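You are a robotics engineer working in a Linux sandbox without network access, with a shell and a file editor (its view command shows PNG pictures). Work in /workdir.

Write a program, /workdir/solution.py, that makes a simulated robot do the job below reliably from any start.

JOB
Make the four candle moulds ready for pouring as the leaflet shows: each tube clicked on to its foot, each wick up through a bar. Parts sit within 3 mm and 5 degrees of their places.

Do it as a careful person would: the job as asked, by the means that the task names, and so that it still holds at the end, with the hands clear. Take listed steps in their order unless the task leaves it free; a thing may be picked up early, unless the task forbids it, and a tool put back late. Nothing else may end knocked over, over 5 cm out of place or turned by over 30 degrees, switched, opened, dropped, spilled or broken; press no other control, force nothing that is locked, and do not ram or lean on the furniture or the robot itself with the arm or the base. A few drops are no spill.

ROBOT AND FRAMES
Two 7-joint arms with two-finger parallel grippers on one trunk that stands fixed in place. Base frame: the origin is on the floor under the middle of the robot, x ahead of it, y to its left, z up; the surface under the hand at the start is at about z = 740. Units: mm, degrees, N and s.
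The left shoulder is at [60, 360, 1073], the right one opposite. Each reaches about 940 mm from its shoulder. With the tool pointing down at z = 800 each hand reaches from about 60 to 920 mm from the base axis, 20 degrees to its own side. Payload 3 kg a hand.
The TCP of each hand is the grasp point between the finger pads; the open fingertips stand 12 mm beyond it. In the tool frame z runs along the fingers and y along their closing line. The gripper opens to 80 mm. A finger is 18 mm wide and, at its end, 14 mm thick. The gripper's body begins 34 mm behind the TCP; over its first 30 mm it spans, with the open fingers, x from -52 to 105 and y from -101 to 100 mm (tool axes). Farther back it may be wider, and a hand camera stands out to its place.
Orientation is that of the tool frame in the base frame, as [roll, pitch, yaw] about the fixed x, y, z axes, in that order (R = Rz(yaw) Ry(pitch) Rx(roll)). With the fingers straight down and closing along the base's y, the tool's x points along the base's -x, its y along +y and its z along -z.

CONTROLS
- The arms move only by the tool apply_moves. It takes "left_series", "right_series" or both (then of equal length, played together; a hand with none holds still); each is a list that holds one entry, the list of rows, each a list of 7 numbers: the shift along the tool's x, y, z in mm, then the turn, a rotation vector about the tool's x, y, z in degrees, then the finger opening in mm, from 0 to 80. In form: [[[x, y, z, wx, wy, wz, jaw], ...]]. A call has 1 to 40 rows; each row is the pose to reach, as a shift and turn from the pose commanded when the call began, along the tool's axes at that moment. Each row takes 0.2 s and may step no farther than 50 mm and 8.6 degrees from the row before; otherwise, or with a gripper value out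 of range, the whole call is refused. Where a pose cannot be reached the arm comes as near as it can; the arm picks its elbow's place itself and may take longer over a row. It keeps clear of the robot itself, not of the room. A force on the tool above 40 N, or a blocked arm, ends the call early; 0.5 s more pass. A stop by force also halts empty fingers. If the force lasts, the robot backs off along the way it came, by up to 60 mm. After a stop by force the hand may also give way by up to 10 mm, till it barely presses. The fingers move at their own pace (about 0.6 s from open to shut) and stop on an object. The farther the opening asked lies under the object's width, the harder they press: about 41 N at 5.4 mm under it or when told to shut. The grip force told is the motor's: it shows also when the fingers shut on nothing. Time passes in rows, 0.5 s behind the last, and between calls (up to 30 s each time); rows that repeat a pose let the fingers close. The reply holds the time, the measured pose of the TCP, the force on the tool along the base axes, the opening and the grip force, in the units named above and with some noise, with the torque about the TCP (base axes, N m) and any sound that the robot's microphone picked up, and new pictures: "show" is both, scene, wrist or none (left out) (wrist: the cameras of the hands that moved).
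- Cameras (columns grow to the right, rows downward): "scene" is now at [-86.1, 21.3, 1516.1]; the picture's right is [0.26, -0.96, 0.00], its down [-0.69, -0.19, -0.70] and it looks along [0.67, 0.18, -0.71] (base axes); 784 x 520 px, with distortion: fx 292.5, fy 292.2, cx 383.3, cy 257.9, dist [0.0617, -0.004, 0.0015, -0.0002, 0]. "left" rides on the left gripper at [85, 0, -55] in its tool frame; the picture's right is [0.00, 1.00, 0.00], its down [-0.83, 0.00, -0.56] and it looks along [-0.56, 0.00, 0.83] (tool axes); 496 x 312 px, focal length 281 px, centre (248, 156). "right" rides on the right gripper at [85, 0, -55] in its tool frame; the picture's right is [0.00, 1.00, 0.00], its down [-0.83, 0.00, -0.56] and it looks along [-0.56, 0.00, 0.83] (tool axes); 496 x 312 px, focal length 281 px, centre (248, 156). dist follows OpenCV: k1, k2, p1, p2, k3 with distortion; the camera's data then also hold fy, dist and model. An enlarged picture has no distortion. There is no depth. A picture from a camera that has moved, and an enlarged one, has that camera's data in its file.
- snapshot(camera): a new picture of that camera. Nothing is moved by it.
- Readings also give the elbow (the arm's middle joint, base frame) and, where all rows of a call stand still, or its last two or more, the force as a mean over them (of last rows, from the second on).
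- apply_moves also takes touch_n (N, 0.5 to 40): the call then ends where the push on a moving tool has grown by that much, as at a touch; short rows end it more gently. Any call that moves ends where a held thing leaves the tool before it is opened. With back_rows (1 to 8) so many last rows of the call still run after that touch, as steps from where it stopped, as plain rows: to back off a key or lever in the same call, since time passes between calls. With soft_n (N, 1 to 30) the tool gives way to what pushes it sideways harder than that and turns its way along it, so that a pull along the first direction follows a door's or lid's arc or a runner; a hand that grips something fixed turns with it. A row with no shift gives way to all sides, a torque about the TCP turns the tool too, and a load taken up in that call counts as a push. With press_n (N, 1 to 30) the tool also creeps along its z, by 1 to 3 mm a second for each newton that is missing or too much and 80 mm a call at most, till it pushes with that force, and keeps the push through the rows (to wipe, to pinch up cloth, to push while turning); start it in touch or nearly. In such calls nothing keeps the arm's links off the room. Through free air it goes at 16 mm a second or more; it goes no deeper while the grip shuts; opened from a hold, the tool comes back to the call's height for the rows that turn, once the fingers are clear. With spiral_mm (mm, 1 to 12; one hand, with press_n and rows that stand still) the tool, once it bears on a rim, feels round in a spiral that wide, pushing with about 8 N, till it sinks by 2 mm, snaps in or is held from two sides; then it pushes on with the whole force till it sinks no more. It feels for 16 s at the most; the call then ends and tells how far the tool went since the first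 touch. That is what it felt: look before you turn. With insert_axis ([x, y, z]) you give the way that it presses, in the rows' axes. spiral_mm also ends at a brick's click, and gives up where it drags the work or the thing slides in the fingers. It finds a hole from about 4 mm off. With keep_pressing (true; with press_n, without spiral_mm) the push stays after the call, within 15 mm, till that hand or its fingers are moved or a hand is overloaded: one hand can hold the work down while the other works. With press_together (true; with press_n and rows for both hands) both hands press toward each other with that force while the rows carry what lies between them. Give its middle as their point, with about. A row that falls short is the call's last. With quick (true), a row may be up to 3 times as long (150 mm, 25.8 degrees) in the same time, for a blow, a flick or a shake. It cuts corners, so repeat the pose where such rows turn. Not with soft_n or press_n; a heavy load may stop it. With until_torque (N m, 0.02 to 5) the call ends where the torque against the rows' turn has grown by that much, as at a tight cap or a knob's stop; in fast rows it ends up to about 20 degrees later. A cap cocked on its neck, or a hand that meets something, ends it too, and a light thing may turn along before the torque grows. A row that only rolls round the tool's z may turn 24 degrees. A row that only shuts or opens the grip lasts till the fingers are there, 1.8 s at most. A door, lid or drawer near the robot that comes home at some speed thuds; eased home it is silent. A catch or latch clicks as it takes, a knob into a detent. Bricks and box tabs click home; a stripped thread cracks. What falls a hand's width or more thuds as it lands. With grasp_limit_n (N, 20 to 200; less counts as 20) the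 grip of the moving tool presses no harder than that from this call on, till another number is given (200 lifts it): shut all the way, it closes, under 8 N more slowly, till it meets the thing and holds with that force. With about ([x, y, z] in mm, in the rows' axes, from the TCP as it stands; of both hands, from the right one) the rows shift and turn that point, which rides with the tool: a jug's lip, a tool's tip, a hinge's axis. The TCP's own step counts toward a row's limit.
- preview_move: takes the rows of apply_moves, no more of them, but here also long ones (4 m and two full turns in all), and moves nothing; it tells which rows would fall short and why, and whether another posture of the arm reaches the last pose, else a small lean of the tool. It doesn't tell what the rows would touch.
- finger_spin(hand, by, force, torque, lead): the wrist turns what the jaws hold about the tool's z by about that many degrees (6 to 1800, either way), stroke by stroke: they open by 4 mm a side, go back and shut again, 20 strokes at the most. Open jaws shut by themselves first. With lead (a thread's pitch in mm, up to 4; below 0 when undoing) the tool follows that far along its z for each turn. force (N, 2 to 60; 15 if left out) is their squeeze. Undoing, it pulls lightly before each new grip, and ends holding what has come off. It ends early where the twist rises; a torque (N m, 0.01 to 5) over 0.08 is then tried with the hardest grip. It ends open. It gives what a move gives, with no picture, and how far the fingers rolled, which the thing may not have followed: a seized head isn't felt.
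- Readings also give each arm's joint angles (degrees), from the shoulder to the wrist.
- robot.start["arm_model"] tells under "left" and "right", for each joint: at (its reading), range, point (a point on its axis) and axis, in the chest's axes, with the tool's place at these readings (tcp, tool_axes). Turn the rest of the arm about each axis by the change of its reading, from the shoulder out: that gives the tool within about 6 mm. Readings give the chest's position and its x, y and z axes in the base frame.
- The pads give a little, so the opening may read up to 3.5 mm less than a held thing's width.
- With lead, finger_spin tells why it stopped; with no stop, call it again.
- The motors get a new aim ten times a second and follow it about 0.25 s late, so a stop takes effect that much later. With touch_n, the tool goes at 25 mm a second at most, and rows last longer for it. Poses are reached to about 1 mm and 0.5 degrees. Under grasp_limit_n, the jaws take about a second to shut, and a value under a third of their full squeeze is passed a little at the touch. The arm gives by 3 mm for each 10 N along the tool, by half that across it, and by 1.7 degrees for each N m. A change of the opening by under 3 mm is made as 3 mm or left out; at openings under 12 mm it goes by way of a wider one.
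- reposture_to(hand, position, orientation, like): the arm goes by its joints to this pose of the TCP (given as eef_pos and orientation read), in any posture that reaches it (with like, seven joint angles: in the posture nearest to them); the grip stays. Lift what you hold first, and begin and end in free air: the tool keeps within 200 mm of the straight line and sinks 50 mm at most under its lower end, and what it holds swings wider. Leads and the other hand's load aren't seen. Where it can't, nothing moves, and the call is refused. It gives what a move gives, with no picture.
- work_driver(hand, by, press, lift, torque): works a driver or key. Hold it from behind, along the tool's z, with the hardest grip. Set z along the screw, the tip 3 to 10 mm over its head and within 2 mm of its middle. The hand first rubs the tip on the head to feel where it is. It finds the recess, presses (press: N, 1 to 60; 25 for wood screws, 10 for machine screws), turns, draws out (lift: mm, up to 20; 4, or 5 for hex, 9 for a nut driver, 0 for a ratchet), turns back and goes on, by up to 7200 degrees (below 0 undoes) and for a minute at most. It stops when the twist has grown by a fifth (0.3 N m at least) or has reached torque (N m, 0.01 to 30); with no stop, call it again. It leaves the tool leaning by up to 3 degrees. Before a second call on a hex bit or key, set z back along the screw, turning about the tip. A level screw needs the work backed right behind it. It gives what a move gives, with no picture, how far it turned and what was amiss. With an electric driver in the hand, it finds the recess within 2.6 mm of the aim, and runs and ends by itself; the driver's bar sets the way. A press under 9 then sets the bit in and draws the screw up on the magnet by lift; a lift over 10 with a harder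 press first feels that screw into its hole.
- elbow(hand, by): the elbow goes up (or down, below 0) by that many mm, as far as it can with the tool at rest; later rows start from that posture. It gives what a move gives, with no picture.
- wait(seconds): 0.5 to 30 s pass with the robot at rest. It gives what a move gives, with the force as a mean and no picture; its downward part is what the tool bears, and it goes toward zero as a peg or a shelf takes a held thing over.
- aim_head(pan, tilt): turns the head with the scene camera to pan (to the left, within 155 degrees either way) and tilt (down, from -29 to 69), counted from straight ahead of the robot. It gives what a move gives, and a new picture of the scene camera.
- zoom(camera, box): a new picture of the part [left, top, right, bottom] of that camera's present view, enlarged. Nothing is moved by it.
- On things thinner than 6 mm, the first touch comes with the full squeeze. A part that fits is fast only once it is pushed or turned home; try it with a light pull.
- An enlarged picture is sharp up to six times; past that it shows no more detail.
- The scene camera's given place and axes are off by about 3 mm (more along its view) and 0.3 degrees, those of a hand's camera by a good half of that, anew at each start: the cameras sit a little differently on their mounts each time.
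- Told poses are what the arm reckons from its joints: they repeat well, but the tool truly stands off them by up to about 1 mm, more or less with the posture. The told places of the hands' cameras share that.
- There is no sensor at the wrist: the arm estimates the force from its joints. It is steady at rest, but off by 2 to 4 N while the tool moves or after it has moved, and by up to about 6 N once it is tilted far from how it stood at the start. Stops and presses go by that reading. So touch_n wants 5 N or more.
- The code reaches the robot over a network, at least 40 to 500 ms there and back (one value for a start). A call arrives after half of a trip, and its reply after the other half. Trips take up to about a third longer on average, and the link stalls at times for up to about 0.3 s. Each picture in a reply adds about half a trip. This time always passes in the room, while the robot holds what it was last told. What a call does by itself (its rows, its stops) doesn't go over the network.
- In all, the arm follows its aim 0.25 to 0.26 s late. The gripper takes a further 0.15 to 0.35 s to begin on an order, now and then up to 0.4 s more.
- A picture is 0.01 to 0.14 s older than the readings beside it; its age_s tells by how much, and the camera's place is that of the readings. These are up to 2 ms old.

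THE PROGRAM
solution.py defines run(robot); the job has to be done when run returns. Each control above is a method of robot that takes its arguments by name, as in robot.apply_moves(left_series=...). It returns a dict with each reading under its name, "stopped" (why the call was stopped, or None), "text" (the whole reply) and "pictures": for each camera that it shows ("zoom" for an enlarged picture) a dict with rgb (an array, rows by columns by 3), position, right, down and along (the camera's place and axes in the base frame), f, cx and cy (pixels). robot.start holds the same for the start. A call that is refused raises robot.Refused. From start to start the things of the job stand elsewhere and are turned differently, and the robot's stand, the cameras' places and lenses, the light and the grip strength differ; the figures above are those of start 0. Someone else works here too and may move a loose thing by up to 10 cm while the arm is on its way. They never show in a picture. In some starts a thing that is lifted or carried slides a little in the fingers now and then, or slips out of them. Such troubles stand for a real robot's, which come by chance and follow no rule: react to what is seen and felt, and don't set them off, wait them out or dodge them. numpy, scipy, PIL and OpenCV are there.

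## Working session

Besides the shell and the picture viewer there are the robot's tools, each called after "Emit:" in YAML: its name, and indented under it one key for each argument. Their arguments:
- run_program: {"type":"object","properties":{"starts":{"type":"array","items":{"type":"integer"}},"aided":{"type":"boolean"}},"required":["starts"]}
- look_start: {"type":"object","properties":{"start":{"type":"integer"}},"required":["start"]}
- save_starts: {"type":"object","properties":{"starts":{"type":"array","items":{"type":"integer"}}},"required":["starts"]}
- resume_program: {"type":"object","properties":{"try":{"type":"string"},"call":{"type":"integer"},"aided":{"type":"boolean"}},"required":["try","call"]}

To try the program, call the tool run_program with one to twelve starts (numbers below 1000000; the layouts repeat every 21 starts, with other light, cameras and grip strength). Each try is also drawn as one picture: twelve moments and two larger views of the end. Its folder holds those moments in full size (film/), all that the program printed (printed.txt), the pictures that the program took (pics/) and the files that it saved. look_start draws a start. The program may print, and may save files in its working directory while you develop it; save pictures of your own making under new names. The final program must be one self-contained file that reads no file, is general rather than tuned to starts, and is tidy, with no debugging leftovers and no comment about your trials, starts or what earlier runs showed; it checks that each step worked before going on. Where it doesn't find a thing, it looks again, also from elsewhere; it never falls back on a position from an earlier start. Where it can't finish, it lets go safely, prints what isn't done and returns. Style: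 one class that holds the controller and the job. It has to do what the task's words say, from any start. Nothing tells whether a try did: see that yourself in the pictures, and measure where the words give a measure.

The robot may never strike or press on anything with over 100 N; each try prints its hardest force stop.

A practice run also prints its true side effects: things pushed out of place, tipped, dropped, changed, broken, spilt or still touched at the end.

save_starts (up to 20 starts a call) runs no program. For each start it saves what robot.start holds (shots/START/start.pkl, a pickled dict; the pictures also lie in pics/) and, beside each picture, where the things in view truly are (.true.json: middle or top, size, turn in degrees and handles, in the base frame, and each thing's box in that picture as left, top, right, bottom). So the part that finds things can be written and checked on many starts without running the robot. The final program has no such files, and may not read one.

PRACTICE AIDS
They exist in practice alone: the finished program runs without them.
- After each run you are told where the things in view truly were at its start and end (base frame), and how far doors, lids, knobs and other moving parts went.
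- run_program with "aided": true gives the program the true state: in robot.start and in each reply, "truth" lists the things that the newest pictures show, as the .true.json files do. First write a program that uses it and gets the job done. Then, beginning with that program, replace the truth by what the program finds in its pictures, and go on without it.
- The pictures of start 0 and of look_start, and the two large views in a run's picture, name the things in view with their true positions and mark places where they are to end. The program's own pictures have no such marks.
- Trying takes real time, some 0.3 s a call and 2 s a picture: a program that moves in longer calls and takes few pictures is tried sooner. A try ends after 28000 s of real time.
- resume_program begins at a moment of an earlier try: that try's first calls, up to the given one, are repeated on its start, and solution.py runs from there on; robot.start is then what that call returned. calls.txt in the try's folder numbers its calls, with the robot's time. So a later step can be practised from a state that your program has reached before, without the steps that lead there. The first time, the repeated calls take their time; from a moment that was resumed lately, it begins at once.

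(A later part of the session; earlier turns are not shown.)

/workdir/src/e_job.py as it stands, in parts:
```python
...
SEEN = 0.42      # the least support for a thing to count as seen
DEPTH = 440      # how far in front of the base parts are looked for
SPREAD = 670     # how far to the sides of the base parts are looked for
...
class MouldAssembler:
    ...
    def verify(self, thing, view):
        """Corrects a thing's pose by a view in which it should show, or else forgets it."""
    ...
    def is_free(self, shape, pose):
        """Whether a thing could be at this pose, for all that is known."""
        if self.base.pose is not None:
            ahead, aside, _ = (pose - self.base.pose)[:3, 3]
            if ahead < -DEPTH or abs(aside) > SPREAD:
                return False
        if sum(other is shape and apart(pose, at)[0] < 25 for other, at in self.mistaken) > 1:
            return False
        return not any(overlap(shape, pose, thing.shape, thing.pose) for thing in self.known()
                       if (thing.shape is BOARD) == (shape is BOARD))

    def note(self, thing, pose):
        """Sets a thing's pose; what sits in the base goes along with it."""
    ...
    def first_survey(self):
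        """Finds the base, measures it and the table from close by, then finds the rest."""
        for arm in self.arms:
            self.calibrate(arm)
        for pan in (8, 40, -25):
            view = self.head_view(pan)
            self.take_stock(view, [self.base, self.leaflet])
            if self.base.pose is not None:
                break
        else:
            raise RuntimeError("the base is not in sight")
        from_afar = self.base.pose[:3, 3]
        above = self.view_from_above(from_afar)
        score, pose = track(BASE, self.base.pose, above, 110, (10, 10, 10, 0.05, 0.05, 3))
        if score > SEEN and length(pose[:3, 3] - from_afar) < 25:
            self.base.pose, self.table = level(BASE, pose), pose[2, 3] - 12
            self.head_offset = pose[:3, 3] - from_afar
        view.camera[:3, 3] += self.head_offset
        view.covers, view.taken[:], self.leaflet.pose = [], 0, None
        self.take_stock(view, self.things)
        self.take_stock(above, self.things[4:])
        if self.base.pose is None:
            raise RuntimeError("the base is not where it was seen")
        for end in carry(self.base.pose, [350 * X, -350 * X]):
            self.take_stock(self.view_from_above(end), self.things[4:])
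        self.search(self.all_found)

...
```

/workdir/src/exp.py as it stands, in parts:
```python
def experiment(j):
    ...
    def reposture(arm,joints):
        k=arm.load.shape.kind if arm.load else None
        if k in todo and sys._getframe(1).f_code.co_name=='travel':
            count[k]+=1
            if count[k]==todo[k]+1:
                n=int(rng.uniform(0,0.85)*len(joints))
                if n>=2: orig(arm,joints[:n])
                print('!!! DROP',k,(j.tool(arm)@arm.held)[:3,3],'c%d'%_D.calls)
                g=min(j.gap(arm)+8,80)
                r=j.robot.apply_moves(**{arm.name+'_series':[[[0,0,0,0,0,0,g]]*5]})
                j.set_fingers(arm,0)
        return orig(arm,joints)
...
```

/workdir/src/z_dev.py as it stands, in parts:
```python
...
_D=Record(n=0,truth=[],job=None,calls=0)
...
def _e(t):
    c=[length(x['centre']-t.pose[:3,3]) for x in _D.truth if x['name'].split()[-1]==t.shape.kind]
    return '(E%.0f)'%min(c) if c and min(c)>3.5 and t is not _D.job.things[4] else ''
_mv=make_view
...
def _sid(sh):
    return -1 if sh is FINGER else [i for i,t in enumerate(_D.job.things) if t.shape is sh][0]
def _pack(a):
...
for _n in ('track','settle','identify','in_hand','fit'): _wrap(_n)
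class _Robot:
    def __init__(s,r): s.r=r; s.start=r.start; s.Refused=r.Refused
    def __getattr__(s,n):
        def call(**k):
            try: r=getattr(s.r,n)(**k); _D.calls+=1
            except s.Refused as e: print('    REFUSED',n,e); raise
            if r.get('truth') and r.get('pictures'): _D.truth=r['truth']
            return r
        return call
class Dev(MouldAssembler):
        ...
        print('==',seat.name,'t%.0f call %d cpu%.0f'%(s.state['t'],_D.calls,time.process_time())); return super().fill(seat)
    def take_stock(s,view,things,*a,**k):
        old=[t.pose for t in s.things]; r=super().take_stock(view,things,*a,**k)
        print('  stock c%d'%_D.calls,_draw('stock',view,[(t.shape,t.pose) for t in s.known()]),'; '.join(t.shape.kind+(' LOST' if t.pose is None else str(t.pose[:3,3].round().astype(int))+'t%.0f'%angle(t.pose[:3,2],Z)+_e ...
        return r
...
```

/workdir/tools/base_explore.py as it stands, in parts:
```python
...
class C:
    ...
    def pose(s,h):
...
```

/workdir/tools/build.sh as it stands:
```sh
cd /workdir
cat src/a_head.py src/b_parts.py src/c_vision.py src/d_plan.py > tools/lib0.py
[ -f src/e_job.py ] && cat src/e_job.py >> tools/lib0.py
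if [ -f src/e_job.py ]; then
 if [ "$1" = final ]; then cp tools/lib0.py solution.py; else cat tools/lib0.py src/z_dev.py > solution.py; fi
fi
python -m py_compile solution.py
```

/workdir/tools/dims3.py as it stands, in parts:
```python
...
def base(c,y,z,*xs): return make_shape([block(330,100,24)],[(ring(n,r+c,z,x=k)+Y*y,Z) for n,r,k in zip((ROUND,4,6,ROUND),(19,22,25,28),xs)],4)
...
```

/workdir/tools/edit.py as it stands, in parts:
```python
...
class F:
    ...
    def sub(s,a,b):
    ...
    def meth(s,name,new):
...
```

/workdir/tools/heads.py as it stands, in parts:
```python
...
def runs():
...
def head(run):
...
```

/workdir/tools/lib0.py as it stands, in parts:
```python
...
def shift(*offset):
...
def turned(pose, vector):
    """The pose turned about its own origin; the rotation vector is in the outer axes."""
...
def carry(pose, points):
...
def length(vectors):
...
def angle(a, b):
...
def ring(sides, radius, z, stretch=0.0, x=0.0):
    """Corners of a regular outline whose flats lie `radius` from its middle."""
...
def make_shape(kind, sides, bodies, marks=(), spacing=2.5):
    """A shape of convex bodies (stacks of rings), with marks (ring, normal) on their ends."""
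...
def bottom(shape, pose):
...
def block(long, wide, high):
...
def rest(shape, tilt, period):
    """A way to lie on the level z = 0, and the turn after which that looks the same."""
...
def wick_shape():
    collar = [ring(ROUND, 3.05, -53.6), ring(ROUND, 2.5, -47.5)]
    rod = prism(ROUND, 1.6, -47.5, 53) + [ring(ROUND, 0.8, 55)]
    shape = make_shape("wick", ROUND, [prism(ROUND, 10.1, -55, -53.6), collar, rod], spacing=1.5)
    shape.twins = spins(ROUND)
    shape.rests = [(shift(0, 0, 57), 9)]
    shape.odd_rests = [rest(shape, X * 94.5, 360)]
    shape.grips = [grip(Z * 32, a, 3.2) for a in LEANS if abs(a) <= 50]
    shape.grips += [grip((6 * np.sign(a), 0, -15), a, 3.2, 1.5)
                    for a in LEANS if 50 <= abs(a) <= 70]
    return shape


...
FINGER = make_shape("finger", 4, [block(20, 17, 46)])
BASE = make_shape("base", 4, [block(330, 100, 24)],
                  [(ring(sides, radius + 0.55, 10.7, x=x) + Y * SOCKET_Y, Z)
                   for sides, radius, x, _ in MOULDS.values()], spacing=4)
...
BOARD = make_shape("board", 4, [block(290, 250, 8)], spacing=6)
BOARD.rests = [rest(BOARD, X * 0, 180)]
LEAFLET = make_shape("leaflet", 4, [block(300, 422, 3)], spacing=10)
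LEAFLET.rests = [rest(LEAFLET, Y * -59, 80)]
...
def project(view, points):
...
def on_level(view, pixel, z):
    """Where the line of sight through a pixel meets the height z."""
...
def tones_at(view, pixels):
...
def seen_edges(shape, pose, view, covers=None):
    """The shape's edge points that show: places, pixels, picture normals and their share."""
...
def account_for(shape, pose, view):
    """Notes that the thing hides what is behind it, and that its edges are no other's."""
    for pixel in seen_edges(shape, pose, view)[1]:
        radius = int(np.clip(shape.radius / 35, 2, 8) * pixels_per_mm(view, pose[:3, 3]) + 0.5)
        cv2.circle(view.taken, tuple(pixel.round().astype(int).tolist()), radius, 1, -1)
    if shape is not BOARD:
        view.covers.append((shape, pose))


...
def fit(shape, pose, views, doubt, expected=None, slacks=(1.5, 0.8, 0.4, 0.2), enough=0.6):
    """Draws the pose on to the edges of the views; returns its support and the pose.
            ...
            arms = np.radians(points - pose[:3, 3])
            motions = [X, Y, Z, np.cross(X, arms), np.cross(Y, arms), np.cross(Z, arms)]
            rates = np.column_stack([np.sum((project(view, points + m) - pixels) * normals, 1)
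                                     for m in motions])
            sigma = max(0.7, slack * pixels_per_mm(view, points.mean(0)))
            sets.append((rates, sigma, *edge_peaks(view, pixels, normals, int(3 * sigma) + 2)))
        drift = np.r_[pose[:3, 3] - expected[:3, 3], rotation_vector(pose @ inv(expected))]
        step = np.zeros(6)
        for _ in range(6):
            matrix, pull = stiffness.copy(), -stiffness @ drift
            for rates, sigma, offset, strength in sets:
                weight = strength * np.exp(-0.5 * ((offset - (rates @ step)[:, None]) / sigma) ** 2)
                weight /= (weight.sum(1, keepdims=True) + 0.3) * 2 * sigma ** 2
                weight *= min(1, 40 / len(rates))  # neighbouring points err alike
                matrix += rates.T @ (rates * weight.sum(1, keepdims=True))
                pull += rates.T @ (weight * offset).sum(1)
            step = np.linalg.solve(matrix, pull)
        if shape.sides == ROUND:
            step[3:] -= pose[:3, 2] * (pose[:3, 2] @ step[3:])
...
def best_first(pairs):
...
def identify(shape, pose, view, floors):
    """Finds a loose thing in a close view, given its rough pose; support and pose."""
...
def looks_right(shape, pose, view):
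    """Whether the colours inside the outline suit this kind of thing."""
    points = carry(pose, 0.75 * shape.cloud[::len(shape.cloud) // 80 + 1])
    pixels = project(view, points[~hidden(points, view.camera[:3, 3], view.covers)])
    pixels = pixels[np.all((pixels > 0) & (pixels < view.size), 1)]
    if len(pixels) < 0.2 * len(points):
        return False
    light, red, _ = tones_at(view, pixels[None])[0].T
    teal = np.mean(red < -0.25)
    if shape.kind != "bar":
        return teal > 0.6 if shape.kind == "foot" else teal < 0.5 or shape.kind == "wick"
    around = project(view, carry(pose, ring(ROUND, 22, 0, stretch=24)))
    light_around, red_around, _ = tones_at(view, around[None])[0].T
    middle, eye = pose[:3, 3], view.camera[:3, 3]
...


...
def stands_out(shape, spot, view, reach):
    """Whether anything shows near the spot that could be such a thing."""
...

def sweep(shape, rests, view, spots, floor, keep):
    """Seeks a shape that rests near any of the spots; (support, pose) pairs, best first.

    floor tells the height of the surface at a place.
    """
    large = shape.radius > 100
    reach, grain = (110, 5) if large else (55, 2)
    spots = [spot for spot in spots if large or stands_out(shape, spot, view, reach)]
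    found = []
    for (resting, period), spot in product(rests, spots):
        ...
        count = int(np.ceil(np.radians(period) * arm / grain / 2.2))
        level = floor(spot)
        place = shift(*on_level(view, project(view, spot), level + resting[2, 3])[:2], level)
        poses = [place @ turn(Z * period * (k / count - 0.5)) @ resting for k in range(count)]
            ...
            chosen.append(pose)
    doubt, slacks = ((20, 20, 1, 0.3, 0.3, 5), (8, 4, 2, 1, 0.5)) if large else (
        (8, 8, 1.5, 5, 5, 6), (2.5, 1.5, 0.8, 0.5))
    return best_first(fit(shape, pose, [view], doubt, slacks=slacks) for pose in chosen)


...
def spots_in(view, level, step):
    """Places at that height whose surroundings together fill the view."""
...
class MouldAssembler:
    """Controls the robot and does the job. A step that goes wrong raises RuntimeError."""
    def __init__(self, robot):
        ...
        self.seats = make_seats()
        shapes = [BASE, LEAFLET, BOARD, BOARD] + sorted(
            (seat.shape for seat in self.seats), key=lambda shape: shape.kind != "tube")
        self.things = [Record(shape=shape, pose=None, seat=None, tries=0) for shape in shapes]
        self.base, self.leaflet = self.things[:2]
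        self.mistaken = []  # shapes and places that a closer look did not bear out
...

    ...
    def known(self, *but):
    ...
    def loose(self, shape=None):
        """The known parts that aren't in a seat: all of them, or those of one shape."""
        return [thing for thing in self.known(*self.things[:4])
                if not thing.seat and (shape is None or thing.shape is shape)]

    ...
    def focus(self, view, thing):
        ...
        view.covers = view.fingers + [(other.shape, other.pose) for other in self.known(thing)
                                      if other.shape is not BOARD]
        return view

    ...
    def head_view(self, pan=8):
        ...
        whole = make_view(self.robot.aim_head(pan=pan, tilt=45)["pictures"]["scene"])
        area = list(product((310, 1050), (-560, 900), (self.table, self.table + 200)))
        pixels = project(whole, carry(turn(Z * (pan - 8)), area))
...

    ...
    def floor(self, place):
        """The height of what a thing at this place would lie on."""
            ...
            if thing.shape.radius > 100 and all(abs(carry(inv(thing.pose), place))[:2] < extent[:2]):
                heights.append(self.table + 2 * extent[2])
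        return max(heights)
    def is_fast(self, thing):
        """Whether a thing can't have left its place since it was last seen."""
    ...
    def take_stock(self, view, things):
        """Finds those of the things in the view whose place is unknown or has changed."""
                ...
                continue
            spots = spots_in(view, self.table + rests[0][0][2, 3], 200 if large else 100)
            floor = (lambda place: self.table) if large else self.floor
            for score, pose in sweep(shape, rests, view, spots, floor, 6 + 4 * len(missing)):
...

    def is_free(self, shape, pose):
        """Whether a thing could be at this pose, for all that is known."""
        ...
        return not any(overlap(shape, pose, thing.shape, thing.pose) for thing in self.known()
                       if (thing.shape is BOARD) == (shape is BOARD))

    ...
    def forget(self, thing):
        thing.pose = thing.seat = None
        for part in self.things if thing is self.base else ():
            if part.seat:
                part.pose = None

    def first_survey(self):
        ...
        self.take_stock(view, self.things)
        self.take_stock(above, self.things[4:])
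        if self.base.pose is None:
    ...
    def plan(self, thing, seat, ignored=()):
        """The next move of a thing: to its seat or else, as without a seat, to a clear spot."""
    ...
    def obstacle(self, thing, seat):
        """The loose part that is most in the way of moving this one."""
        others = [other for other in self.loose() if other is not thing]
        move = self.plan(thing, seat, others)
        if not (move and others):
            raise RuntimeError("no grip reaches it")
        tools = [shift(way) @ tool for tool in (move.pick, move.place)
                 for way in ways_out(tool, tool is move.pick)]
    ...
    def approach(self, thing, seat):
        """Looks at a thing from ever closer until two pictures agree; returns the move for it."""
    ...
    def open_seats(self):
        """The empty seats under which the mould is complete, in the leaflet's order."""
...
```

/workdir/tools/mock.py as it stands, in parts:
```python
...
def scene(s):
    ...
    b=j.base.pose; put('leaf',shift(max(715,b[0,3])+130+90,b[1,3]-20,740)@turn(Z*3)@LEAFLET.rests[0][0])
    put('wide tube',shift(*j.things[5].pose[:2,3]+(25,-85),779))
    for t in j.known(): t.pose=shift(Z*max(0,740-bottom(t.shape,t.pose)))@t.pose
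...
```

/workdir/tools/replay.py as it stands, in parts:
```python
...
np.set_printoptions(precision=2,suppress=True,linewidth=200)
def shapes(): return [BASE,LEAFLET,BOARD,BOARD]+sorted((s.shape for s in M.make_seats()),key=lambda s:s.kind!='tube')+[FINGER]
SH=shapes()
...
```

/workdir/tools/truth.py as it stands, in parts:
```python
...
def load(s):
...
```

```bash
cd /workdir/tools && python - <<'E'
from edit import F
with F('b_parts') as f:
    f.sub('''LEAFLET = make_shape''','''RACK = make_shape("board", 4, [block(220, 36, 6)], spacing=4)  # holds the wicks, on a board
RACK.rests = [(shift(0, 0, 11), 180)]
BASE.floor, BOARD.floor, RACK.floor = 24, 8, 11  # how high things on them lie over the table
LEAFLET = make_shape''')
    f.sub("shape.rests = [(shift(0, 0, 57), 9)]","shape.rests = [rest(shape, X * 0, 9)]")
with F('c_vision') as f:
    f.sub("if shape is not BOARD:",'if shape.kind != "board":')
    f.sub('''def sweep(shape, rests, view, spots, floor, keep):
    """Seeks a shape that rests near any of the spots; (support, pose) pairs, best first.

    floor tells the height of the surface at a place.
    """
    large = shape.radius > 100
    reach, grain = (110, 5) if large else (55, 2)
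    spots = [spot for spot in spots if large or stands_out(shape, spot, view, reach)]
''','''def sweep(shape, rests, view, floor, keep):
    """Seeks a resting shape all over the view; (support, pose) pairs, best first.

    floor tells the height of the surface at a place.
    """
    large = shape.radius > 100
    reach, grain = (110 if shape is BASE or shape is BOARD else 55), (5 if large else 2)
    spots = [spot for spot in spots_in(view, floor(np.zeros(3)) + rests[0][0][2, 3], reach / 0.55)
             if stands_out(shape, spot, view, reach + large * shape.radius)]
''')
    f.sub('''    teal = np.mean(red < -0.25)
''','''    teal = np.mean(red < -0.25)
    if shape is LEAFLET:
        return 0.05 < np.mean(light < np.quantile(light, 0.7) - 0.4) < 0.5
''')
    f.sub("        level = floor(spot)\n        place = shift(*on_level(view, project(view, spot), level + resting[2, 3])[:2], level)","        ground = floor(spot)\n        place = shift(*on_level(view, project(view, spot), ground + resting[2, 3])[:2], ground)")
with F('e_job') as f:
    f.sub("[BASE, LEAFLET, BOARD, BOARD]","[BASE, LEAFLET, BOARD, BOARD, RACK]")
    f.sub("self.base, self.leaflet = self.things[:2]","self.base, self.leaflet, self.parts = *self.things[:2], self.things[5:]")
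    f.sub('''        return [thing for thing in self.known(*self.things[:4])
                if not thing.seat and (shape is None or thing.shape is shape)]''','''        return [part for part in self.parts if part.pose is not None and not part.seat
                and (shape is None or part.shape is shape)]''')
    f.sub("if other.shape is not BOARD]",'if other.shape.kind != "board"]')
    f.sub("if (thing.shape is BOARD) == (shape is BOARD))",'if thing.shape is shape or "board" not in (shape.kind, thing.shape.kind))')
    f.t=f.t.replace("self.things[4:]","self.parts")
    f.sub('''            spots = spots_in(view, self.table + rests[0][0][2, 3], 200 if large else 100)
''','')
    f.sub("sweep(shape, rests, view, spots, floor,","sweep(shape, rests, view, floor,")
    f.sub("heights.append(self.table + 2 * extent[2])","heights.append(self.table + thing.shape.floor)")
    f.sub("(self.table, self.table + 200)","(self.table, self.table + 290)")
with F('z_dev') as f:
    f.sub("_D.job.things[4]","_D.job.parts[0]")
    f.sub("return -1 if sh is FINGER else [i for i,t in enumerate(_D.job.things) if t.shape is sh][0]","return -1 if sh is FINGER else -2 if sh is RACK else [i-(i>4) for i,t in enumerate(_D.job.things) if t.shape is sh][0]")
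    f.sub("class _Robot:","""_sw=sweep; _S={}
def sweep(*a):
    r=_sw(*a)
    for sc,p in r: _S[p.tobytes()]=sc
    return r
class _Robot:""")
    f.sub("'t%.0f'%angle(t.pose[:3,2],Z)+_e(t)","'t%.0f'%angle(t.pose[:3,2],Z)+('s%.0f'%(100*_S[t.pose.tobytes()]) if t.pose.tobytes() in _S else '')+_e(t)")
E
sed -i 's/+\[FINGER\]/+[RACK,FINGER]/' replay.py; sed -i 's/j.things\[5\]/j.parts[1]/' mock.py; cd .. && bash tools/build.sh && cd tools && cat > heads2.py <<'E'
from heads import *
_sw=M.sweep; S={}
def sw(*a):
    r=_sw(*a)
    for sc,p in r: S[p.tobytes()]=sc
    return r
M.sweep=sw
def job(a):
    s,run=a; v=head(run); t0=time.process_time()
    r=Record(start=pickle.load(open(f'/workdir/shots/{s}/start.pkl','rb'))); j=MouldAssembler(r); T=load(s)
    j.take_stock(v,j.things[:1]); b=[t for t in T if t['name']=='mould base'][0]['centre']
    v.camera[:3,3]+=b-j.base.pose[:3,3]; j.base.pose=shift(b-j.base.pose[:3,3])@j.base.pose
    v.covers, v.taken[:]=[],0
    j.take_stock(v,j.things); out=''; last=''
    for t in j.things[1:]:
        k='R' if t.shape is RACK else t.shape.kind[:2]
        if k!=last: out+=' '+k+':'; last=k
        if t.pose is None: out+='-- '; continue
        e=[length(x['centre']-t.pose[:3,3]) for x in T if x['name'].split()[-1]==t.shape.kind]
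        if t.shape is RACK: e=[length(np.mean([x['centre'] for x in T if x['name']=='tabbed wick'],0)[:2]-t.pose[:2,3])]
        if t is j.leaflet: out+=str((t.pose[:2,3]-b[:2]).round().astype(int))
        out+='%.0f'%(100*S[t.pose.tobytes()])+('(%.0f)'%min(e) if e and min(e)>9 and t is not j.parts[0] else '')+('o' if abs(t.pose[2,2])<.9 and t is not j.leaflet else '')+' '
    return '%d %s %.0fs'%(s,out,time.process_time()-t0)
if __name__=='__main__':
    from multiprocessing import Pool
    with Pool(2) as p: print(*p.map(job,[x for x in runs().items() if x[0]<21]),sep='\n')
E
python heads2.py
```

```text
0  le:[244  -9]92  bo:66 58  R:60(23)  tu:64 65 58 70  fo:62(12) 60 56(9) 50  wi:68 60 58 58  ba:73 68 68 46  10s
1  le:[236 -21]77  bo:70 66  R:57  tu:72 70 72 84o  fo:60(9) 67 68 64  wi:70 68 67 66  ba:80 74 69 52(10)  13s
2  le:[222  -7]88  bo:72 64  R:61  tu:75 71 77 83  fo:76 64 64 61  wi:71 64 63 61  ba:81 81 72 --  13s
3  le:[ 231 -104]48  bo:65 63  R:--  tu:76 71 65 73  fo:67(9) 62 50 62  wi:74 71 69(10) 64  ba:80 68 62 43(326)o  13s
4  le:[235   2]82  bo:70 70  R:52  tu:71 72 78 83o  fo:59(85) 62 62 65  wi:70 68 66 61  ba:83 80 72 65  12s
5  le:[234   5]91  bo:61 61  R:58  tu:69 68 77 89  fo:58 58 71 58  wi:68 68 66 58  ba:76 68 59 45  10s
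6  le:[231 -30]92  bo:70 62  R:57  tu:72 77 54 62  fo:70 56 68 57  wi:62 60 59 56  ba:81 73 59 53  10s
7  le:[229  -5]93  bo:63 54  R:48(16)  tu:62 68 58 75o  fo:44(14)o 55 54 57  wi:65 65 62 60  ba:73 70 70 70  13s
8  le:[224 -46]85  bo:57 57  R:45  tu:61 70 62 83o  fo:66 59 63 57  wi:68 61 60 59  ba:85 82 69 59  12s
9  le:[225 -26]73  bo:65 56  R:47(15)  tu:74 67 66 79  fo:71 59 57 53  wi:68 65 63 60  ba:80 79 71 69  10s
10  le:[228  -1]79  bo:64 57  R:52(15)  tu:67 68 56 67  fo:66(14) 58 56(14) 55  wi:68 66 62 61  ba:77 71 68 56o  12s
11  le:[223 -13]86  bo:68 57  R:--  tu:69 67 74 77o  fo:58 61 62 52  wi:65 61 60 59  ba:85 79 75 60  11s
12  le:[229 -27]82  bo:61 60  R:56  tu:70 65 67 76  fo:64 56 56 59  wi:66 62 58 53  ba:84 72 64 49  9s
13  le:[235   9]89  bo:66 64  R:59  tu:62 66 76 70  fo:64 61 67 52  wi:70 66 63 61  ba:73 66 62 52  9s
14  le:[220 -16]83  bo:66 51  R:61  tu:75 68 53 77  fo:43 -- 70 57  wi:65 63 63 63  ba:83 82 78 77  8s
15  le:[216   2]98  bo:68 51  R:56  tu:73 68 73 79  fo:62(12) 59 52 56  wi:65 60 60 57  ba:84 65 63 --  12s
16  le:[245  -7]71  bo:68 59  R:56  tu:69 81 55 77  fo:58 59 63 53  wi:68 63 60 57  ba:84 77 71 70  8s
17  le:[ 240 -126]58  bo:72 59  R:56  tu:66 74 52 85o  fo:59 67 69 63  wi:69 66 63 60  ba:73 69 60 47(13)  9s
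18  le:[266  18]85  bo:66 60  R:57  tu:66 68 63 77  fo:65 60 57 64  wi:70 68 63 59  ba:87 77 63 48  7s
19  le:[225  10]77  bo:68 68  R:57  tu:60 71 70 80  fo:57 61 73 57  wi:65 65 62 60  ba:66 65 44(15) --  9s
20  le:[278  26]88  bo:61 60  R:45(785)  tu:66 65 72 47(20)o  fo:58 62 61 55  wi:71 66 61 58  ba:83 76 49 47  8s
```

```bash
cd /workdir/tools && python - <<'E'
from heads import *
import re
for s in (3,17,16,1):
    v=head(runs()[s]); lr=M.looks_right
    def f(shape,pose,view):
        points = carry(pose, 0.75 * shape.cloud[::len(shape.cloud) // 80 + 1]); px=project(view,points); light=tones_at(view,px[None])[0][:,0]
        if abs(pose[0,3]-945)<40 and abs(pose[1,3]-[t for t in load(s) if 'base' in t['name']][0]['centre'][1])<50: print('  cand',pose[:2,3].round(),np.mean(light < np.quantile(light, 0.7) - 0.4).round(2),end='')
        return True
    M.looks_right=f
    c=sweep(LEAFLET,LEAFLET.rests,v,lambda p:740,10); M.looks_right=lr
    print('\n',s,[(round(sc,2),p[:2,3].round()) for sc,p in c[:3]])
D={}
for f in glob.glob('/workdir/runs/0[12]*/log.txt'):
    if int(f.split('/')[-2][:3])<15: continue
    for l in open(f):
        m=re.match(r'\s+(identify|fit) (\w+) (\S+) .*tilt(\S+) yaw.*TRUE err\[(.*?)\]',l)
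        if m: D.setdefault((m[1],m[2]+('L' if 45<float(m[4])<135 else ''),length(np.array(m[5].split(),float))<13),[]).append(float(m[3]))
for k in sorted(D): print(k,len(D[k]),np.percentile(D[k],[0,5,25,50] if k[2] else [50,75,95,100]))
E
```

```text
  cand [929. 138.] 0.19
 3 [(np.float64(0.54), array([1177., -303.])), (np.float64(0.5), array([945., 143.])), (np.float64(0.48), array([1177., -294.]))]
  cand [941. 274.] 0.27  cand [941. 280.] 0.25  cand [933. 279.] 0.23
 17 [(np.float64(0.58), array([1165., -132.])), (np.float64(0.57), array([957., 161.])), (np.float64(0.46), array([956., 280.]))]
  cand [932. 173.] 0.23
 16 [(np.float64(0.72), array([950., 172.])), (np.float64(0.66), array([1148., -249.])), (np.float64(0.51), array([943.,  59.]))]
  cand [950. 167.] 0.23
 1 [(np.float64(0.75), array([957., 167.])), (np.float64(0.48), array([962.,  60.])), (np.float64(0.48), array([962.,  60.]))]
('fit', 'bar', np.False_) 1 [0.12 0.12 0.12 0.12]
('fit', 'bar', np.True_) 117 [0.25 0.61 0.82 0.86]
('fit', 'foot', np.False_) 3 [0.02 0.03 0.04 0.04]
('fit', 'foot', np.True_) 106 [0.68 0.73 0.82 0.84]
('fit', 'tube', np.False_) 29 [0.9  0.94 0.94 0.95]
('fit', 'tube', np.True_) 61 [0.54 0.58 0.72 0.8 ]
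('fit', 'tubeL', np.False_) 12 [0.29 0.32 0.36 0.4 ]
('fit', 'tubeL', np.True_) 13 [0.55 0.62 0.73 0.78]
('fit', 'wick', np.True_) 92 [0.58 0.59 0.66 0.7 ]
('fit', 'wickL', np.False_) 3 [0.34 0.44 0.51 0.53]
('fit', 'wickL', np.True_) 7 [0.17 0.19 0.25 0.32]
('identify', 'bar', np.False_) 45 [0.51 0.6  0.89 0.92]
('identify', 'bar', np.True_) 141 [0.54 0.66 0.78 0.83]
('identify', 'barL', np.False_) 11 [0.37 0.59 0.68 0.71]
('identify', 'foot', np.False_) 3 [0. 0. 0. 0.]
('identify', 'foot', np.True_) 142 [0.71 0.76 0.81 0.84]
('identify', 'footL', np.True_) 2 [0.23 0.23 0.24 0.24]
('identify', 'tube', np.False_) 43 [0.81 0.86 0.91 0.92]
('identify', 'tube', np.True_) 94 [0.56 0.61 0.75 0.79]
('identify', 'tubeL', np.False_) 35 [0.46 0.54 0.61 0.74]
('identify', 'tubeL', np.True_) 20 [0.43 0.61 0.76 0.81]
('identify', 'wick', np.False_) 1 [0.24 0.24 0.24 0.24]
('identify', 'wick', np.True_) 107 [0.56 0.64 0.69 0.71]
('identify', 'wickL', np.False_) 18 [0.51 0.52 0.56 0.57]
('identify', 'wickL', np.True_) 19 [0.22 0.46 0.57 0.64]
```

```bash
cd /workdir/tools && python - <<'E'
from heads import *
for s,xy in ((3,(940,140)),(17,(949,271)),(16,(943,171)),(1,(948,166)),(9,(945,103))):
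    v=head(runs()[s]); P=shift(*xy,740)@LEAFLET.rests[0][0]
    for tilt in (.3,3):
        sc,p=best_first(fit(LEAFLET,turned(shift(dx,dy,0)@P,Z*a),[v],(20,20,1,.3,tilt,5),slacks=(2,1,.5)) for dx in (-8,0,8) for dy in (-8,0,8) for a in (0,2))[0]
        print(s,tilt,round(sc,2),p[:3,3],angle(p[:3,2],Z).round(1),end=' | ')
    print()
E
```

```text
3 0.3 0.81 [952.37 145.18 870.43] 59.1 | 3 3 0.83 [951.99 145.16 870.4 ] 59.8 | 
17 0.3 0.89 [949.33 271.1  870.58] 59.1 | 17 3 0.92 [948.91 271.11 870.65] 59.9 | 
16 0.3 0.92 [943.44 171.5  869.42] 59.0 | 16 3 0.92 [943.28 171.49 869.45] 59.3 | 
1 0.3 0.75 [956.52 166.63 871.74] 59.1 | 1 3 0.76 [948.03 166.45 869.44] 60.1 | 
9 0.3 0.73 [947.73 102.49 870.95] 59.1 | 9 3 0.76 [947.1  102.59 870.7 ] 60.7 | 
```

```bash
cd /workdir/tools && python - <<'E'
from edit import F
with F('b_parts') as f:
    f.sub("Y * -59","Y * -60")
with F('c_vision') as f:
    f.sub('''    doubt, slacks = ((20, 20, 1, 0.3, 0.3, 5), (8, 4, 2, 1, 0.5)) if large else (
        (8, 8, 1.5, 5, 5, 6), (2.5, 1.5, 0.8, 0.5))
    return best_first(fit(shape, pose, [view], doubt, slacks=slacks) for pose in chosen)''','''    doubt = (20, 20, 1, 0.3, 0.3, 5) if large else (8, 8, 1.5, 5, 5, 6)
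    if large:  # their outlines have look-alikes close by, such as a printed frame
        rough = [fit(shape, pose, [view], doubt, slacks=(8, 4, 2))[1] for pose in chosen]
        chosen = rough + [shift(way) @ pose for pose in rough for way in ring(8, 8, 0)]
    return best_first(fit(shape, pose, [view], doubt, slacks=(2.5, 1.5, 0.8, 0.5))
                      for pose in chosen)''')
with F('e_job') as f:
    f.meth('take_stock','''
    def take_stock(self, view, things=None):
        """Finds the things in the view whose place is unknown or has changed."""
        for thing in [self.base] + self.things[:0:-1]:
            self.verify(thing, view)
        view.covers, things = list(view.fingers), things or self.things
        for thing in self.known():
            account_for(thing.shape, thing.pose, view)
        shapes = {id(thing.shape): thing.shape for thing in things}.values()
        for usual, shape in product((True, False), shapes):
            missing = [thing for thing in things if thing.shape is shape and thing.pose is None]
            rests = shape.rests if usual else shape.odd_rests
            if not (missing and rests) or (shape is RACK and not view.fingers):
                continue
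            floor = (lambda place: self.table) if shape.radius > 100 else self.floor
            least = SEEN if usual and shape.radius < 100 else SURE
            for score, pose in sweep(shape, rests, view, floor, 6 + 4 * len(missing)):
                if missing and score > least and self.is_free(shape, pose):
                    self.note(missing.pop(0), pose)
                    account_for(shape, pose, view)
''')
    f.sub("DEPTH = 440 ","SURE = 0.5       # the same for large things, and for parts that lie in an unusual way\nDEPTH = 440 ")
    import re
    f.t=re.sub(r'(self\.take_stock\(.*), (self\.things|self\.parts|\[thing\])\)',r'\1)',f.t)
    f.sub("self.take_stock(view, [self.base, self.leaflet])","self.take_stock(view, [self.base, self.leaflet])")
    f.sub('''        view.covers, view.taken[:], self.leaflet.pose = [], 0, None
''','''        view.taken[:], self.leaflet.pose = 0, None
''')
    f.sub('''        if sum(other is shape''','''        if shape is RACK and self.floor(pose[:3, 3]) != self.table + BOARD.floor:
            return False
        if sum(other is shape''')
with F('z_dev') as f:
    f.sub("def take_stock(s,view,things,*a,**k):","def take_stock(s,view,*a,**k):"); f.sub("super().take_stock(view,things,*a,**k)","super().take_stock(view,*a,**k)")
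E
cd .. && bash tools/build.sh && grep -n 'take_stock' src/e_job.py | cut -c1-120; cd tools; python heads2.py | sed 's/ wi:[0-9 ()]*//; s/R:--//' ; cd ..;  W=150 tools/sec 14 'wick of the square' 2 | head -24
```

```text
272:    def take_stock(self, view, things=None):
326:            self.take_stock(view, [self.base, self.leaflet])
339:        self.take_stock(view)
340:        self.take_stock(above)
344:            self.take_stock(self.view_from_above(end))
353:            self.take_stock(self.head_view())
358:            self.take_stock(self.view_from_above(np.array([ahead, middle + aside])))
500:                self.take_stock(self.view_from_above(expected[:3, 3]))
717:            self.take_stock(self.view_from_above(place))
719:            self.take_stock(self.view_from_above(self.base.pose[:3, 3]))
0  le:[243  -9]94  bo:67 58    tu:65 65 58 70  fo:62(12) 60 55(9) 50 ba:72 68 68 47  8s
1  le:[234 -21]89  bo:70 67    tu:72 71 72 84o  fo:60(9) 67 68 64 ba:80 73 69 51(10)  9s
2  le:[221  -7]94  bo:73 64    tu:73 71 77 82  fo:76 64 64 60 ba:81 80 72 --  10s
3  le:[230   7]85  bo:66 63    tu:76 73 71 73  fo:67(9) 62 50 62 ba:80 68 62 --  10s
4  le:[233  10]88  bo:70 70    tu:67 72 78 84o  fo:59(85) 62 62 65 ba:83 80 72 65  9s
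5  le:[233   5]97  bo:62 62    tu:70 68 77 88  fo:58 58 71 58 ba:76 68 59 45  8s
6  le:[229 -30]94  bo:71 65    tu:73 77 54 61  fo:70 56 67 57 ba:81 73 59 53  8s
7  le:[228  -5]92  bo:64 59    tu:64 68 59 74o  fo:-- 55 54 57 ba:73 70 70 69  10s
8  le:[223 -46]84  bo:62 57    tu:61 70 62 83o  fo:66 59 63 57 ba:85 82 69 58  9s
9  le:[224 -26]82  bo:64 57    tu:73 67 66 79  fo:71 59 60 53 ba:80 79 70 69  8s
10  le:[226  -1]86  bo:64 57    tu:67 68 56 66  fo:66(14) 58 56(14) 56 ba:77 71 67 56o  9s
11  le:[222 -13]85  bo:70 58    tu:69 67 74 77o  fo:58 61 62 51 ba:85 79 75 60  9s
12  le:[228 -27]79  bo:63 60    tu:73 66 67 75  fo:64 56 62 60 ba:83 72 64 47  8s
13  le:[234   9]93  bo:66 66    tu:63 66 77 69  fo:64 61 67 52 ba:73 66 61 52  8s
14  le:[219 -16]86  bo:66 57    tu:76 67 53 77  fo:59(12) 57 70 58 ba:83 82 78 76  8s
15  le:[215   2]98  bo:70 52    tu:73 66 73 79  fo:62(12) 59 53 58 ba:84 65 63 59(13)  8s
16  le:[237  -7]92  bo:68 62    tu:69 81 54 77  fo:58 58 63 53 ba:84 77 72 70  8s
17  le:[231 -16]94  bo:73 60    tu:67 74 53 85o  fo:59 67 68 63 ba:73 69 60 55(13)  10s
18  le:[264  18]88  bo:67 61    tu:66 67 62 76  fo:65 60 57(15) 64 ba:87 77 64 47  9s
19  le:[224   2]81  bo:68 68    tu:60 71 69 80  fo:57 61 73 57 ba:67 66 44(15) --  11s
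20  le:[276  26]94  bo:63 63    tu:72 65 72 76o  fo:59 61 61 55 ba:83 76 53 46(10)  10s
== wick of the square mould t411 call 253 cpu51
 plan left cost0.0 direct w3 pick [614 573 831 0 0 2] place [720 224 869 0 0 -3] 0.4s
 identify wick 0.68 [616.2 567.1 806.6] t0.0 y-4.5 d[2.1 -5.7 11] r[0 0 -27] E[-0.8 0.1 0.6] y-78 t0 #078
 plan left cost0.0 direct w3 pick [616 567 842 0 0 5] place [720 224 869 0 0 -3] 0.4s
 settle wick 0.70 [616.1 567.1 806.6] t0.0 y-4.5 d[-0.1 0 0] r[0 0 0] E[-0.9 0.1 0.6] y-78 t0 #079
 fit wick 0.72 [616.1 567.1 806.6] t0.0 y-4.5 d[0 0 0] r[0 0 0] E[-0.9 0.1 0.6] y-78 t0 #080
 c260 l 12 T12} at [615.8 567.1 841.7] d[-0.3 0 0.1] r[0 0.1 -0.1] F [0.1 1.6 1.5] gap 14.8 
 c261 l 2 at [615.8 567.1 841.9] d[0 0 0.2] r[0 0 0] F [0.3 1.7 1.6] gap 2.3 
 c265 l 6 at [719.4 226 895.1] d[-0.1 1.8 1.1] r[0.1 -0.1 0] F [-0.7 0.5 1.0] gap 2.3 part z859.8 
 in_hand wick 0.75 [720.1 224 858.7] t0.2 y-44.9 d[0 0.2 0] r[0.1 -0.2 0] E[0.1 1 0.7] y-118 t0 #081
 track group 0.58 [714.8 181.2 752.6] t0.0 y-89.9 d[0 0.1 0] r[0 0 0] E[-0.2 1.2 0.6] y-90 t0 #082
 in_hand wick 0.75 [719.4 224.1 845.1] t0.2 y-44.9 d[0 0.1 0] r[0 0 0] E[-0.6 1.1 1.1] y-118 t0 #083
 track group 0.60 [714.8 181.5 752.6] t0.0 y-89.9 d[0 0.2 0] r[0 0 0] E[-0.2 1.5 0.6] y-90 t0 #084
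 c277 l 16 T7} at [718.4 223.7 869.1] d[-1 -0.5 8.1] r[-0.1 -0.2 0] F [-0.8 0.6 1.9] gap 2.3 part z833.8 TOUCH 
 height 0.2
 c278 l 2 at [718.6 223.8 869.3] d[0.2 0.1 0.2] r[0.3 0.3 0] F [-0.5 0.6 0.9] gap 14.4 
 track group 0.63 [714.3 181 752.7] t0.0 y-89.8 d[-0.6 -0.5 0.1] r[0 0 0.1] E[-0.7 1 0.7] y-90 t0 #085
 track wick 0.70 [718.4 224.2 833.7] t0.2 y-44.8 d[-0.7 0.2 0] r[-0.1 0.1 0] E[-0.6 1.2 0.7] y-118 t0 #086
 inspect 0.8 mm 0.2 deg
```

```bash
cd /workdir && for s in 12 14 17 19; do tools/lg $s | grep -E '(identify|fit|settle) wick .*tilt(7|8|9|10)[0-9]' | sed 's/ d\[.*E\[/ E[/; s/ yaw/ y/g; s/tilt/t/g; s/ wick//' | head -9 | sed "s/^/$s/"; done
```

```text
19 identify 0.47 [936.4 162.7 753.3] t103.3 y173.8 E[206.4 15.7 -34.7] y-169 t75 #081
19 identify 0.51 [835.9 329.2 746.1] t93.8 y2.7 E[116.9 106.2 -86.9] y-107 t0 #084
19 identify 0.52 [835.5 343.7 753] t103.0 y2.5 E[116.5 120.7 -80] y-107 t0 #087
19 settle 0.37 [832.7 343.1 753.2] t103.2 y2.6 E[113.7 120.1 -79.8] y-107 t0 #088
19 fit 0.25 [832.8 342.5 753.2] t103.2 y2.4 E[113.8 119.5 -79.8] y-107 t0 #089
19 identify 0.56 [823.7 338.9 759.9] t101.8 y9.8 E[104.7 115.9 -73.1] y-107 t0 #090
19 identify 0.47 [831.1 345.1 747.5] t96.9 y7.3 E[112.1 122.1 -85.5] y-107 t0 #091
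19 identify 0.53 [835.1 344.9 750.6] t100.3 y6.9 E[116.1 121.9 -82.4] y-107 t0 #094
19 identify 0.48 [835.2 344.6 751] t100.7 y7.1 E[116.2 121.6 -82] y-107 t0 #097
```

```bash
cd /workdir/tools && python - <<'E'
from edit import F
with F('e_job') as f:
    f.sub('''        """The loose part that is most in the way of moving this one."""
        others = [other for other in self.loose() if other is not thing]
        move = self.plan(thing, seat, others)
        if not (move and others):
            raise RuntimeError("no grip reaches it")
''','''        """The loose part, or else the bare wick, that is most in the way of moving this one."""
        loose = [other for other in self.loose() if other is not thing]
        wicks = [other for other in self.known() if other.shape.kind == "wick" and other.seat
                 and not self.is_fast(other) and all(other.seat is not s for s in seat.below)]
        for others in (loose, loose + wicks):
            if others and (move := self.plan(thing, seat, others)):
                break
        else:
            raise RuntimeError("no grip reaches it")
''')
    f.sub('''        for _ in range(6):
            move = self.approach(thing, seat)
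''','''        thing.seat = None
        for _ in range(6):
            move = self.approach(thing, seat)
''')
    f.sub('''            for score, pose in sweep(shape, rests, view, floor, 6 + 4 * len(missing)):
''','''            found = sweep(shape, rests, view, floor, 6 + 4 * len(missing))
            for score, pose in best_first(found + self.on_seats(shape, view)):
''')
    f.sub('''    def is_free(self''','''    def on_seats(self, shape, view):
        """Seeks a part that has fallen on to an open seat of its own; (support, pose) pairs."""
        places = [self.base.pose @ seat.pose for seat in self.open_seats()
                  if seat.shape is shape and view.fingers and self.base.pose is not None]
        found = [identify(shape, place, view, bottom(shape, place) + np.array([0, 6]))
                 for place in places if seen_edges(shape, place, view)[3] > 0.5]
        return [(score, pose) for score, pose in found if score > SURE]

    def is_free(self''')
E
cd .. && sed -i 's/n=int(rng.uniform(0,0.85)\*len(joints))/n=min(int(rng.uniform(0.6,1.25)*len(joints)),len(joints))/; s/if k in todo and sys/if k in todo and apart(linkage(arm,joints)[2][-1],j.base.pose@shift(0,0,200))[0]<170 and sys/' src/exp.py && bash tools/build.sh && tools/mk 5
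```

```text
5 Wwi:b>L20/20(11)w74,l10/10 The:r38/38(4)w56 Tsq:R20/20(6),l20/20(3) Bwi:R18/10(11)w74,r30/30 Bsq:R20/20(4),l10/10 Bsl:R18/10(4),l10/10 51s
```

Emit:
run_program:
  starts: [24,38,40,41]
  aided: true

```text
start 24: the program ran to its end; ended at 2710 s after 2024 calls; force stops 0; side effects: none; picture: runs/021_start24/film.png
truly, at the start (base frame, mm): mould base middle [715.0, 130.0, 752.0], turned -90.0 degrees; slim mould foot middle [696.0, 468.0, 761.0], turned 48.0 degrees; tabbed wick middle [631.0, 523.0, 806.0], turned -81.0 degrees; wick bar middle [643.0, -149.0, 753.0], turned -78.0 degrees; square mould foot middle [571.0, 432.0, 759.0], turned 93.0 degrees; tabbed wick middle [640.0, 467.0, 806.0], turned -81.0 degrees; wick bar middle [561.0, -101.0, 753.0], turned -177.0 degrees; hexagon mould foot middle [738.0, 367.0, 761.0], turned 109.0 degrees; tabbed wick middle [649.0, 412.0, 806.0], turned -81.0 degrees; wick bar middle [526.0, 240.0, 745.0], turned 154.0 degrees; wide mould foot middle [913.0, 600.0, 753.0], turned 102.0 degrees; tabbed wick middle [657.0, 357.0, 806.0], turned -81.0 degrees; wick bar middle [847.0, -256.0, 753.0], turned -119.0 degrees; slim mould tube middle [806.0, -19.0, 788.0], turned -98.0 degrees; square mould tube middle [794.0, -132.0, 789.0], turned -50.0 degrees; hexagon mould tube middle [710.0, -113.0, 784.0], turned -150.0 degrees
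truly, at the end (base frame, mm): mould base middle [715.0, 130.0, 752.0], turned -90.0 degrees; slim mould foot middle [720.0, 253.0, 769.0], turned -166.0 degrees; tabbed wick middle [719.0, 173.0, 833.0], turned -118.0 degrees; wick bar middle [720.0, 253.0, 875.0], turned -89.0 degrees; square mould foot middle [719.0, 173.0, 769.0], turned -180.0 degrees; tabbed wick middle [720.0, 253.0, 833.0], turned -108.0 degrees; wick bar middle [719.0, 173.0, 861.0], turned 90.0 degrees; hexagon mould foot middle [719.0, 92.0, 769.0], turned 90.0 degrees; tabbed wick middle [720.0, 91.0, 833.0], turned -103.0 degrees; wick bar middle [719.0, 92.0, 851.0], turned 91.0 degrees; wide mould foot middle [720.0, 8.0, 769.0], turned -136.0 degrees; tabbed wick middle [720.0, 8.0, 833.0], turned -109.0 degrees; wick bar middle [521.0, 40.0, 745.0], turned -45.0 degrees; slim mould tube middle [720.0, 253.0, 822.0], turned 55.0 degrees; square mould tube middle [719.0, 173.0, 815.0], turned 0.0 degrees; hexagon mould tube middle [719.0, 92.0, 810.0], turned 150.0 degrees

start 38: the program ran to its end; ended at 2405 s after 1883 calls; force stops 0; side effects: none; picture: runs/021_start38/film.png
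truly, at the start (base frame, mm): mould base middle [715.0, 280.0, 752.0], turned -90.0 degrees; slim mould foot middle [720.0, 649.0, 761.0], turned -79.0 degrees; tabbed wick middle [622.0, 670.0, 806.0], turned -79.0 degrees; wick bar middle [629.0, -112.0, 753.0], turned -163.0 degrees; square mould foot middle [806.0, 275.0, 753.0], turned 20.0 degrees; tabbed wick middle [633.0, 615.0, 806.0], turned -79.0 degrees; wick bar middle [611.0, -191.0, 753.0], turned -129.0 degrees; hexagon mould foot middle [769.0, 531.0, 761.0], turned -70.0 degrees; tabbed wick middle [643.0, 560.0, 806.0], turned -79.0 degrees; wick bar middle [366.0, 241.0, 745.0], turned 74.0 degrees; wide mould foot middle [546.0, 677.0, 759.0], turned -53.0 degrees; tabbed wick middle [653.0, 505.0, 806.0], turned -79.0 degrees; wick bar middle [565.0, 46.0, 753.0], turned 30.0 degrees; slim mould tube middle [661.0, -251.0, 758.0], turned 13.0 degrees; square mould tube middle [774.0, 41.0, 789.0], turned 169.0 degrees; hexagon mould tube middle [715.0, 6.0, 784.0], turned -78.0 degrees
truly, at the end (base frame, mm): mould base middle [715.0, 280.0, 752.0], turned -90.0 degrees; slim mould foot middle [721.0, 403.0, 769.0], turned -54.0 degrees; tabbed wick middle [622.0, 670.0, 806.0], turned -79.0 degrees; wick bar middle [720.0, 403.0, 875.0], turned -90.0 degrees; square mould foot middle [721.0, 323.0, 769.0], turned 0.0 degrees; tabbed wick middle [720.0, 403.0, 833.0], turned -99.0 degrees; wick bar middle [442.0, 119.0, 745.0], turned 134.0 degrees; hexagon mould foot middle [719.0, 241.0, 769.0], turned -150.0 degrees; tabbed wick middle [721.0, 323.0, 833.0], turned -99.0 degrees; wick bar middle [702.0, 309.0, 861.0], turned 90.0 degrees; wide mould foot middle [719.0, 157.0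, 769.0], turned -78.0 degrees; tabbed wick middle [719.0, 157.0, 833.0], turned -109.0 degrees; wick bar middle [719.0, 157.0, 841.0], turned -90.0 degrees; slim mould tube middle [721.0, 403.0, 822.0], turned -168.0 degrees; square mould tube middle [721.0, 323.0, 815.0], turned 90.0 degrees; hexagon mould tube middle [715.0, 6.0, 784.0], turned -78.0 degrees

start 40: the program ran to its end; ended at 1429 s after 833 calls; force stops 0; side effects: none; picture: runs/021_start40/film.png
truly, at the start (base frame, mm): mould base middle [715.0, 180.0, 752.0], turned -90.0 degrees; slim mould foot middle [688.0, 553.0, 761.0], turned -175.0 degrees; tabbed wick middle [617.0, 567.0, 806.0], turned -78.0 degrees; wick bar middle [852.0, -240.0, 753.0], turned -37.0 degrees; square mould foot middle [545.0, 661.0, 753.0], turned 29.0 degrees; tabbed wick middle [629.0, 512.0, 806.0], turned -78.0 degrees; wick bar middle [880.0, -181.0, 751.0], turned -50.0 degrees; hexagon mould foot middle [718.0, 486.0, 761.0], turned 106.0 degrees; tabbed wick middle [640.0, 457.0, 806.0], turned -78.0 degrees; wick bar middle [559.0, 85.0, 745.0], turned 107.0 degrees; wide mould foot middle [798.0, 621.0, 761.0], turned -163.0 degrees; tabbed wick middle [652.0, 402.0, 806.0], turned -78.0 degrees; wick bar middle [608.0, 145.0, 745.0], turned 92.0 degrees; slim mould tube middle [660.0, -315.0, 788.0], turned 136.0 degrees; square mould tube middle [779.0, -72.0, 789.0], turned -29.0 degrees; hexagon mould tube middle [715.0, -94.0, 784.0], turned -78.0 degrees
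truly, at the end (base frame, mm): mould base middle [715.0, 180.0, 752.0], turned -90.0 degrees; slim mould foot middle [720.0, 303.0, 769.0], turned 174.0 degrees; tabbed wick middle [440.0, -160.0, 795.0], turned -152.0 degrees; wick bar middle [720.0, 304.0, 875.0], turned -90.0 degrees; square mould foot middle [401.0, 120.0, 762.0], turned -90.0 degrees; tabbed wick middle [720.0, 58.0, 833.0], turned -107.0 degrees; wick bar middle [719.0, 141.0, 851.0], turned -90.0 degrees; hexagon mould foot middle [720.0, 141.0, 769.0], turned 150.0 degrees; tabbed wick middle [720.0, 303.0, 833.0], turned -88.0 degrees; wick bar middle [446.0, 140.0, 745.0], turned -71.0 degrees; wide mould foot middle [721.0, 57.0, 769.0], turned 141.0 degrees; tabbed wick middle [720.0, 141.0, 833.0], turned -67.0 degrees; wick bar middle [720.0, 58.0, 841.0], turned -90.0 degrees; slim mould tube middle [720.0, 303.0, 822.0], turned 26.0 degrees; square mould tube middle [779.0, -72.0, 789.0], turned -29.0 degrees; hexagon mould tube middle [720.0, 141.0, 810.0], turned 150.0 degrees

start 41: the program ran to its end; ended at 2418 s after 1449 calls; force stops 0; side effects: none; picture: runs/021_start41/film.png
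truly, at the start (base frame, mm): mould base middle [672.0, 173.0, 752.0], turned 37.0 degrees; slim mould foot middle [677.0, 553.0, 761.0], turned 60.0 degrees; tabbed wick middle [614.0, 566.0, 806.0], turned -75.0 degrees; wick bar middle [623.0, -283.0, 753.0], turned -1.0 degrees; square mould foot middle [861.0, 488.0, 761.0], turned 55.0 degrees; tabbed wick middle [628.0, 511.0, 806.0], turned -75.0 degrees; wick bar middle [644.0, -93.0, 753.0], turned 125.0 degrees; hexagon mould foot middle [754.0, 431.0, 761.0], turned 109.0 degrees; tabbed wick middle [642.0, 457.0, 806.0], turned -75.0 degrees; wick bar middle [602.0, -217.0, 753.0], turned 47.0 degrees; wide mould foot middle [768.0, 621.0, 761.0], turned 120.0 degrees; tabbed wick middle [656.0, 403.0, 806.0], turned -75.0 degrees; wick bar middle [841.0, -235.0, 753.0], turned -89.0 degrees; slim mould tube middle [930.0, -244.0, 758.0], turned -111.0 degrees; square mould tube middle [803.0, -75.0, 789.0], turned -78.0 degrees; hexagon mould tube middle [711.0, -47.0, 784.0], turned 32.0 degrees
truly, at the end (base frame, mm): mould base middle [672.0, 173.0, 752.0], turned 37.0 degrees; slim mould foot middle [572.0, 103.0, 769.0], turned 21.0 degrees; wick bar middle [634.0, 151.0, 861.0], turned -143.0 degrees; square mould foot middle [634.0, 151.0, 769.0], turned 127.0 degrees; tabbed wick middle [572.0, 102.0, 833.0], turned -103.0 degrees; wick bar middle [766.0, 252.0, 841.0], turned 37.0 degrees; hexagon mould foot middle [700.0, 201.0, 769.0], turned 98.0 degrees; wick bar middle [643.0, 105.0, 769.0], turned -163.0 degrees; wide mould foot middle [767.0, 252.0, 769.0], turned 31.0 degrees; tabbed wick middle [767.0, 252.0, 833.0], turned -83.0 degrees; wick bar middle [572.0, 102.0,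 875.0], turned 37.0 degrees; slim mould tube middle [572.0, 103.0, 822.0], turned 132.0 degrees; square mould tube middle [634.0, 151.0, 815.0], turned -53.0 degrees; hexagon mould tube middle [700.0, 201.0, 811.0], turned 157.0 degrees; wide mould tube middle [767.0, 252.0, 805.0], turned 29.0 degrees
```

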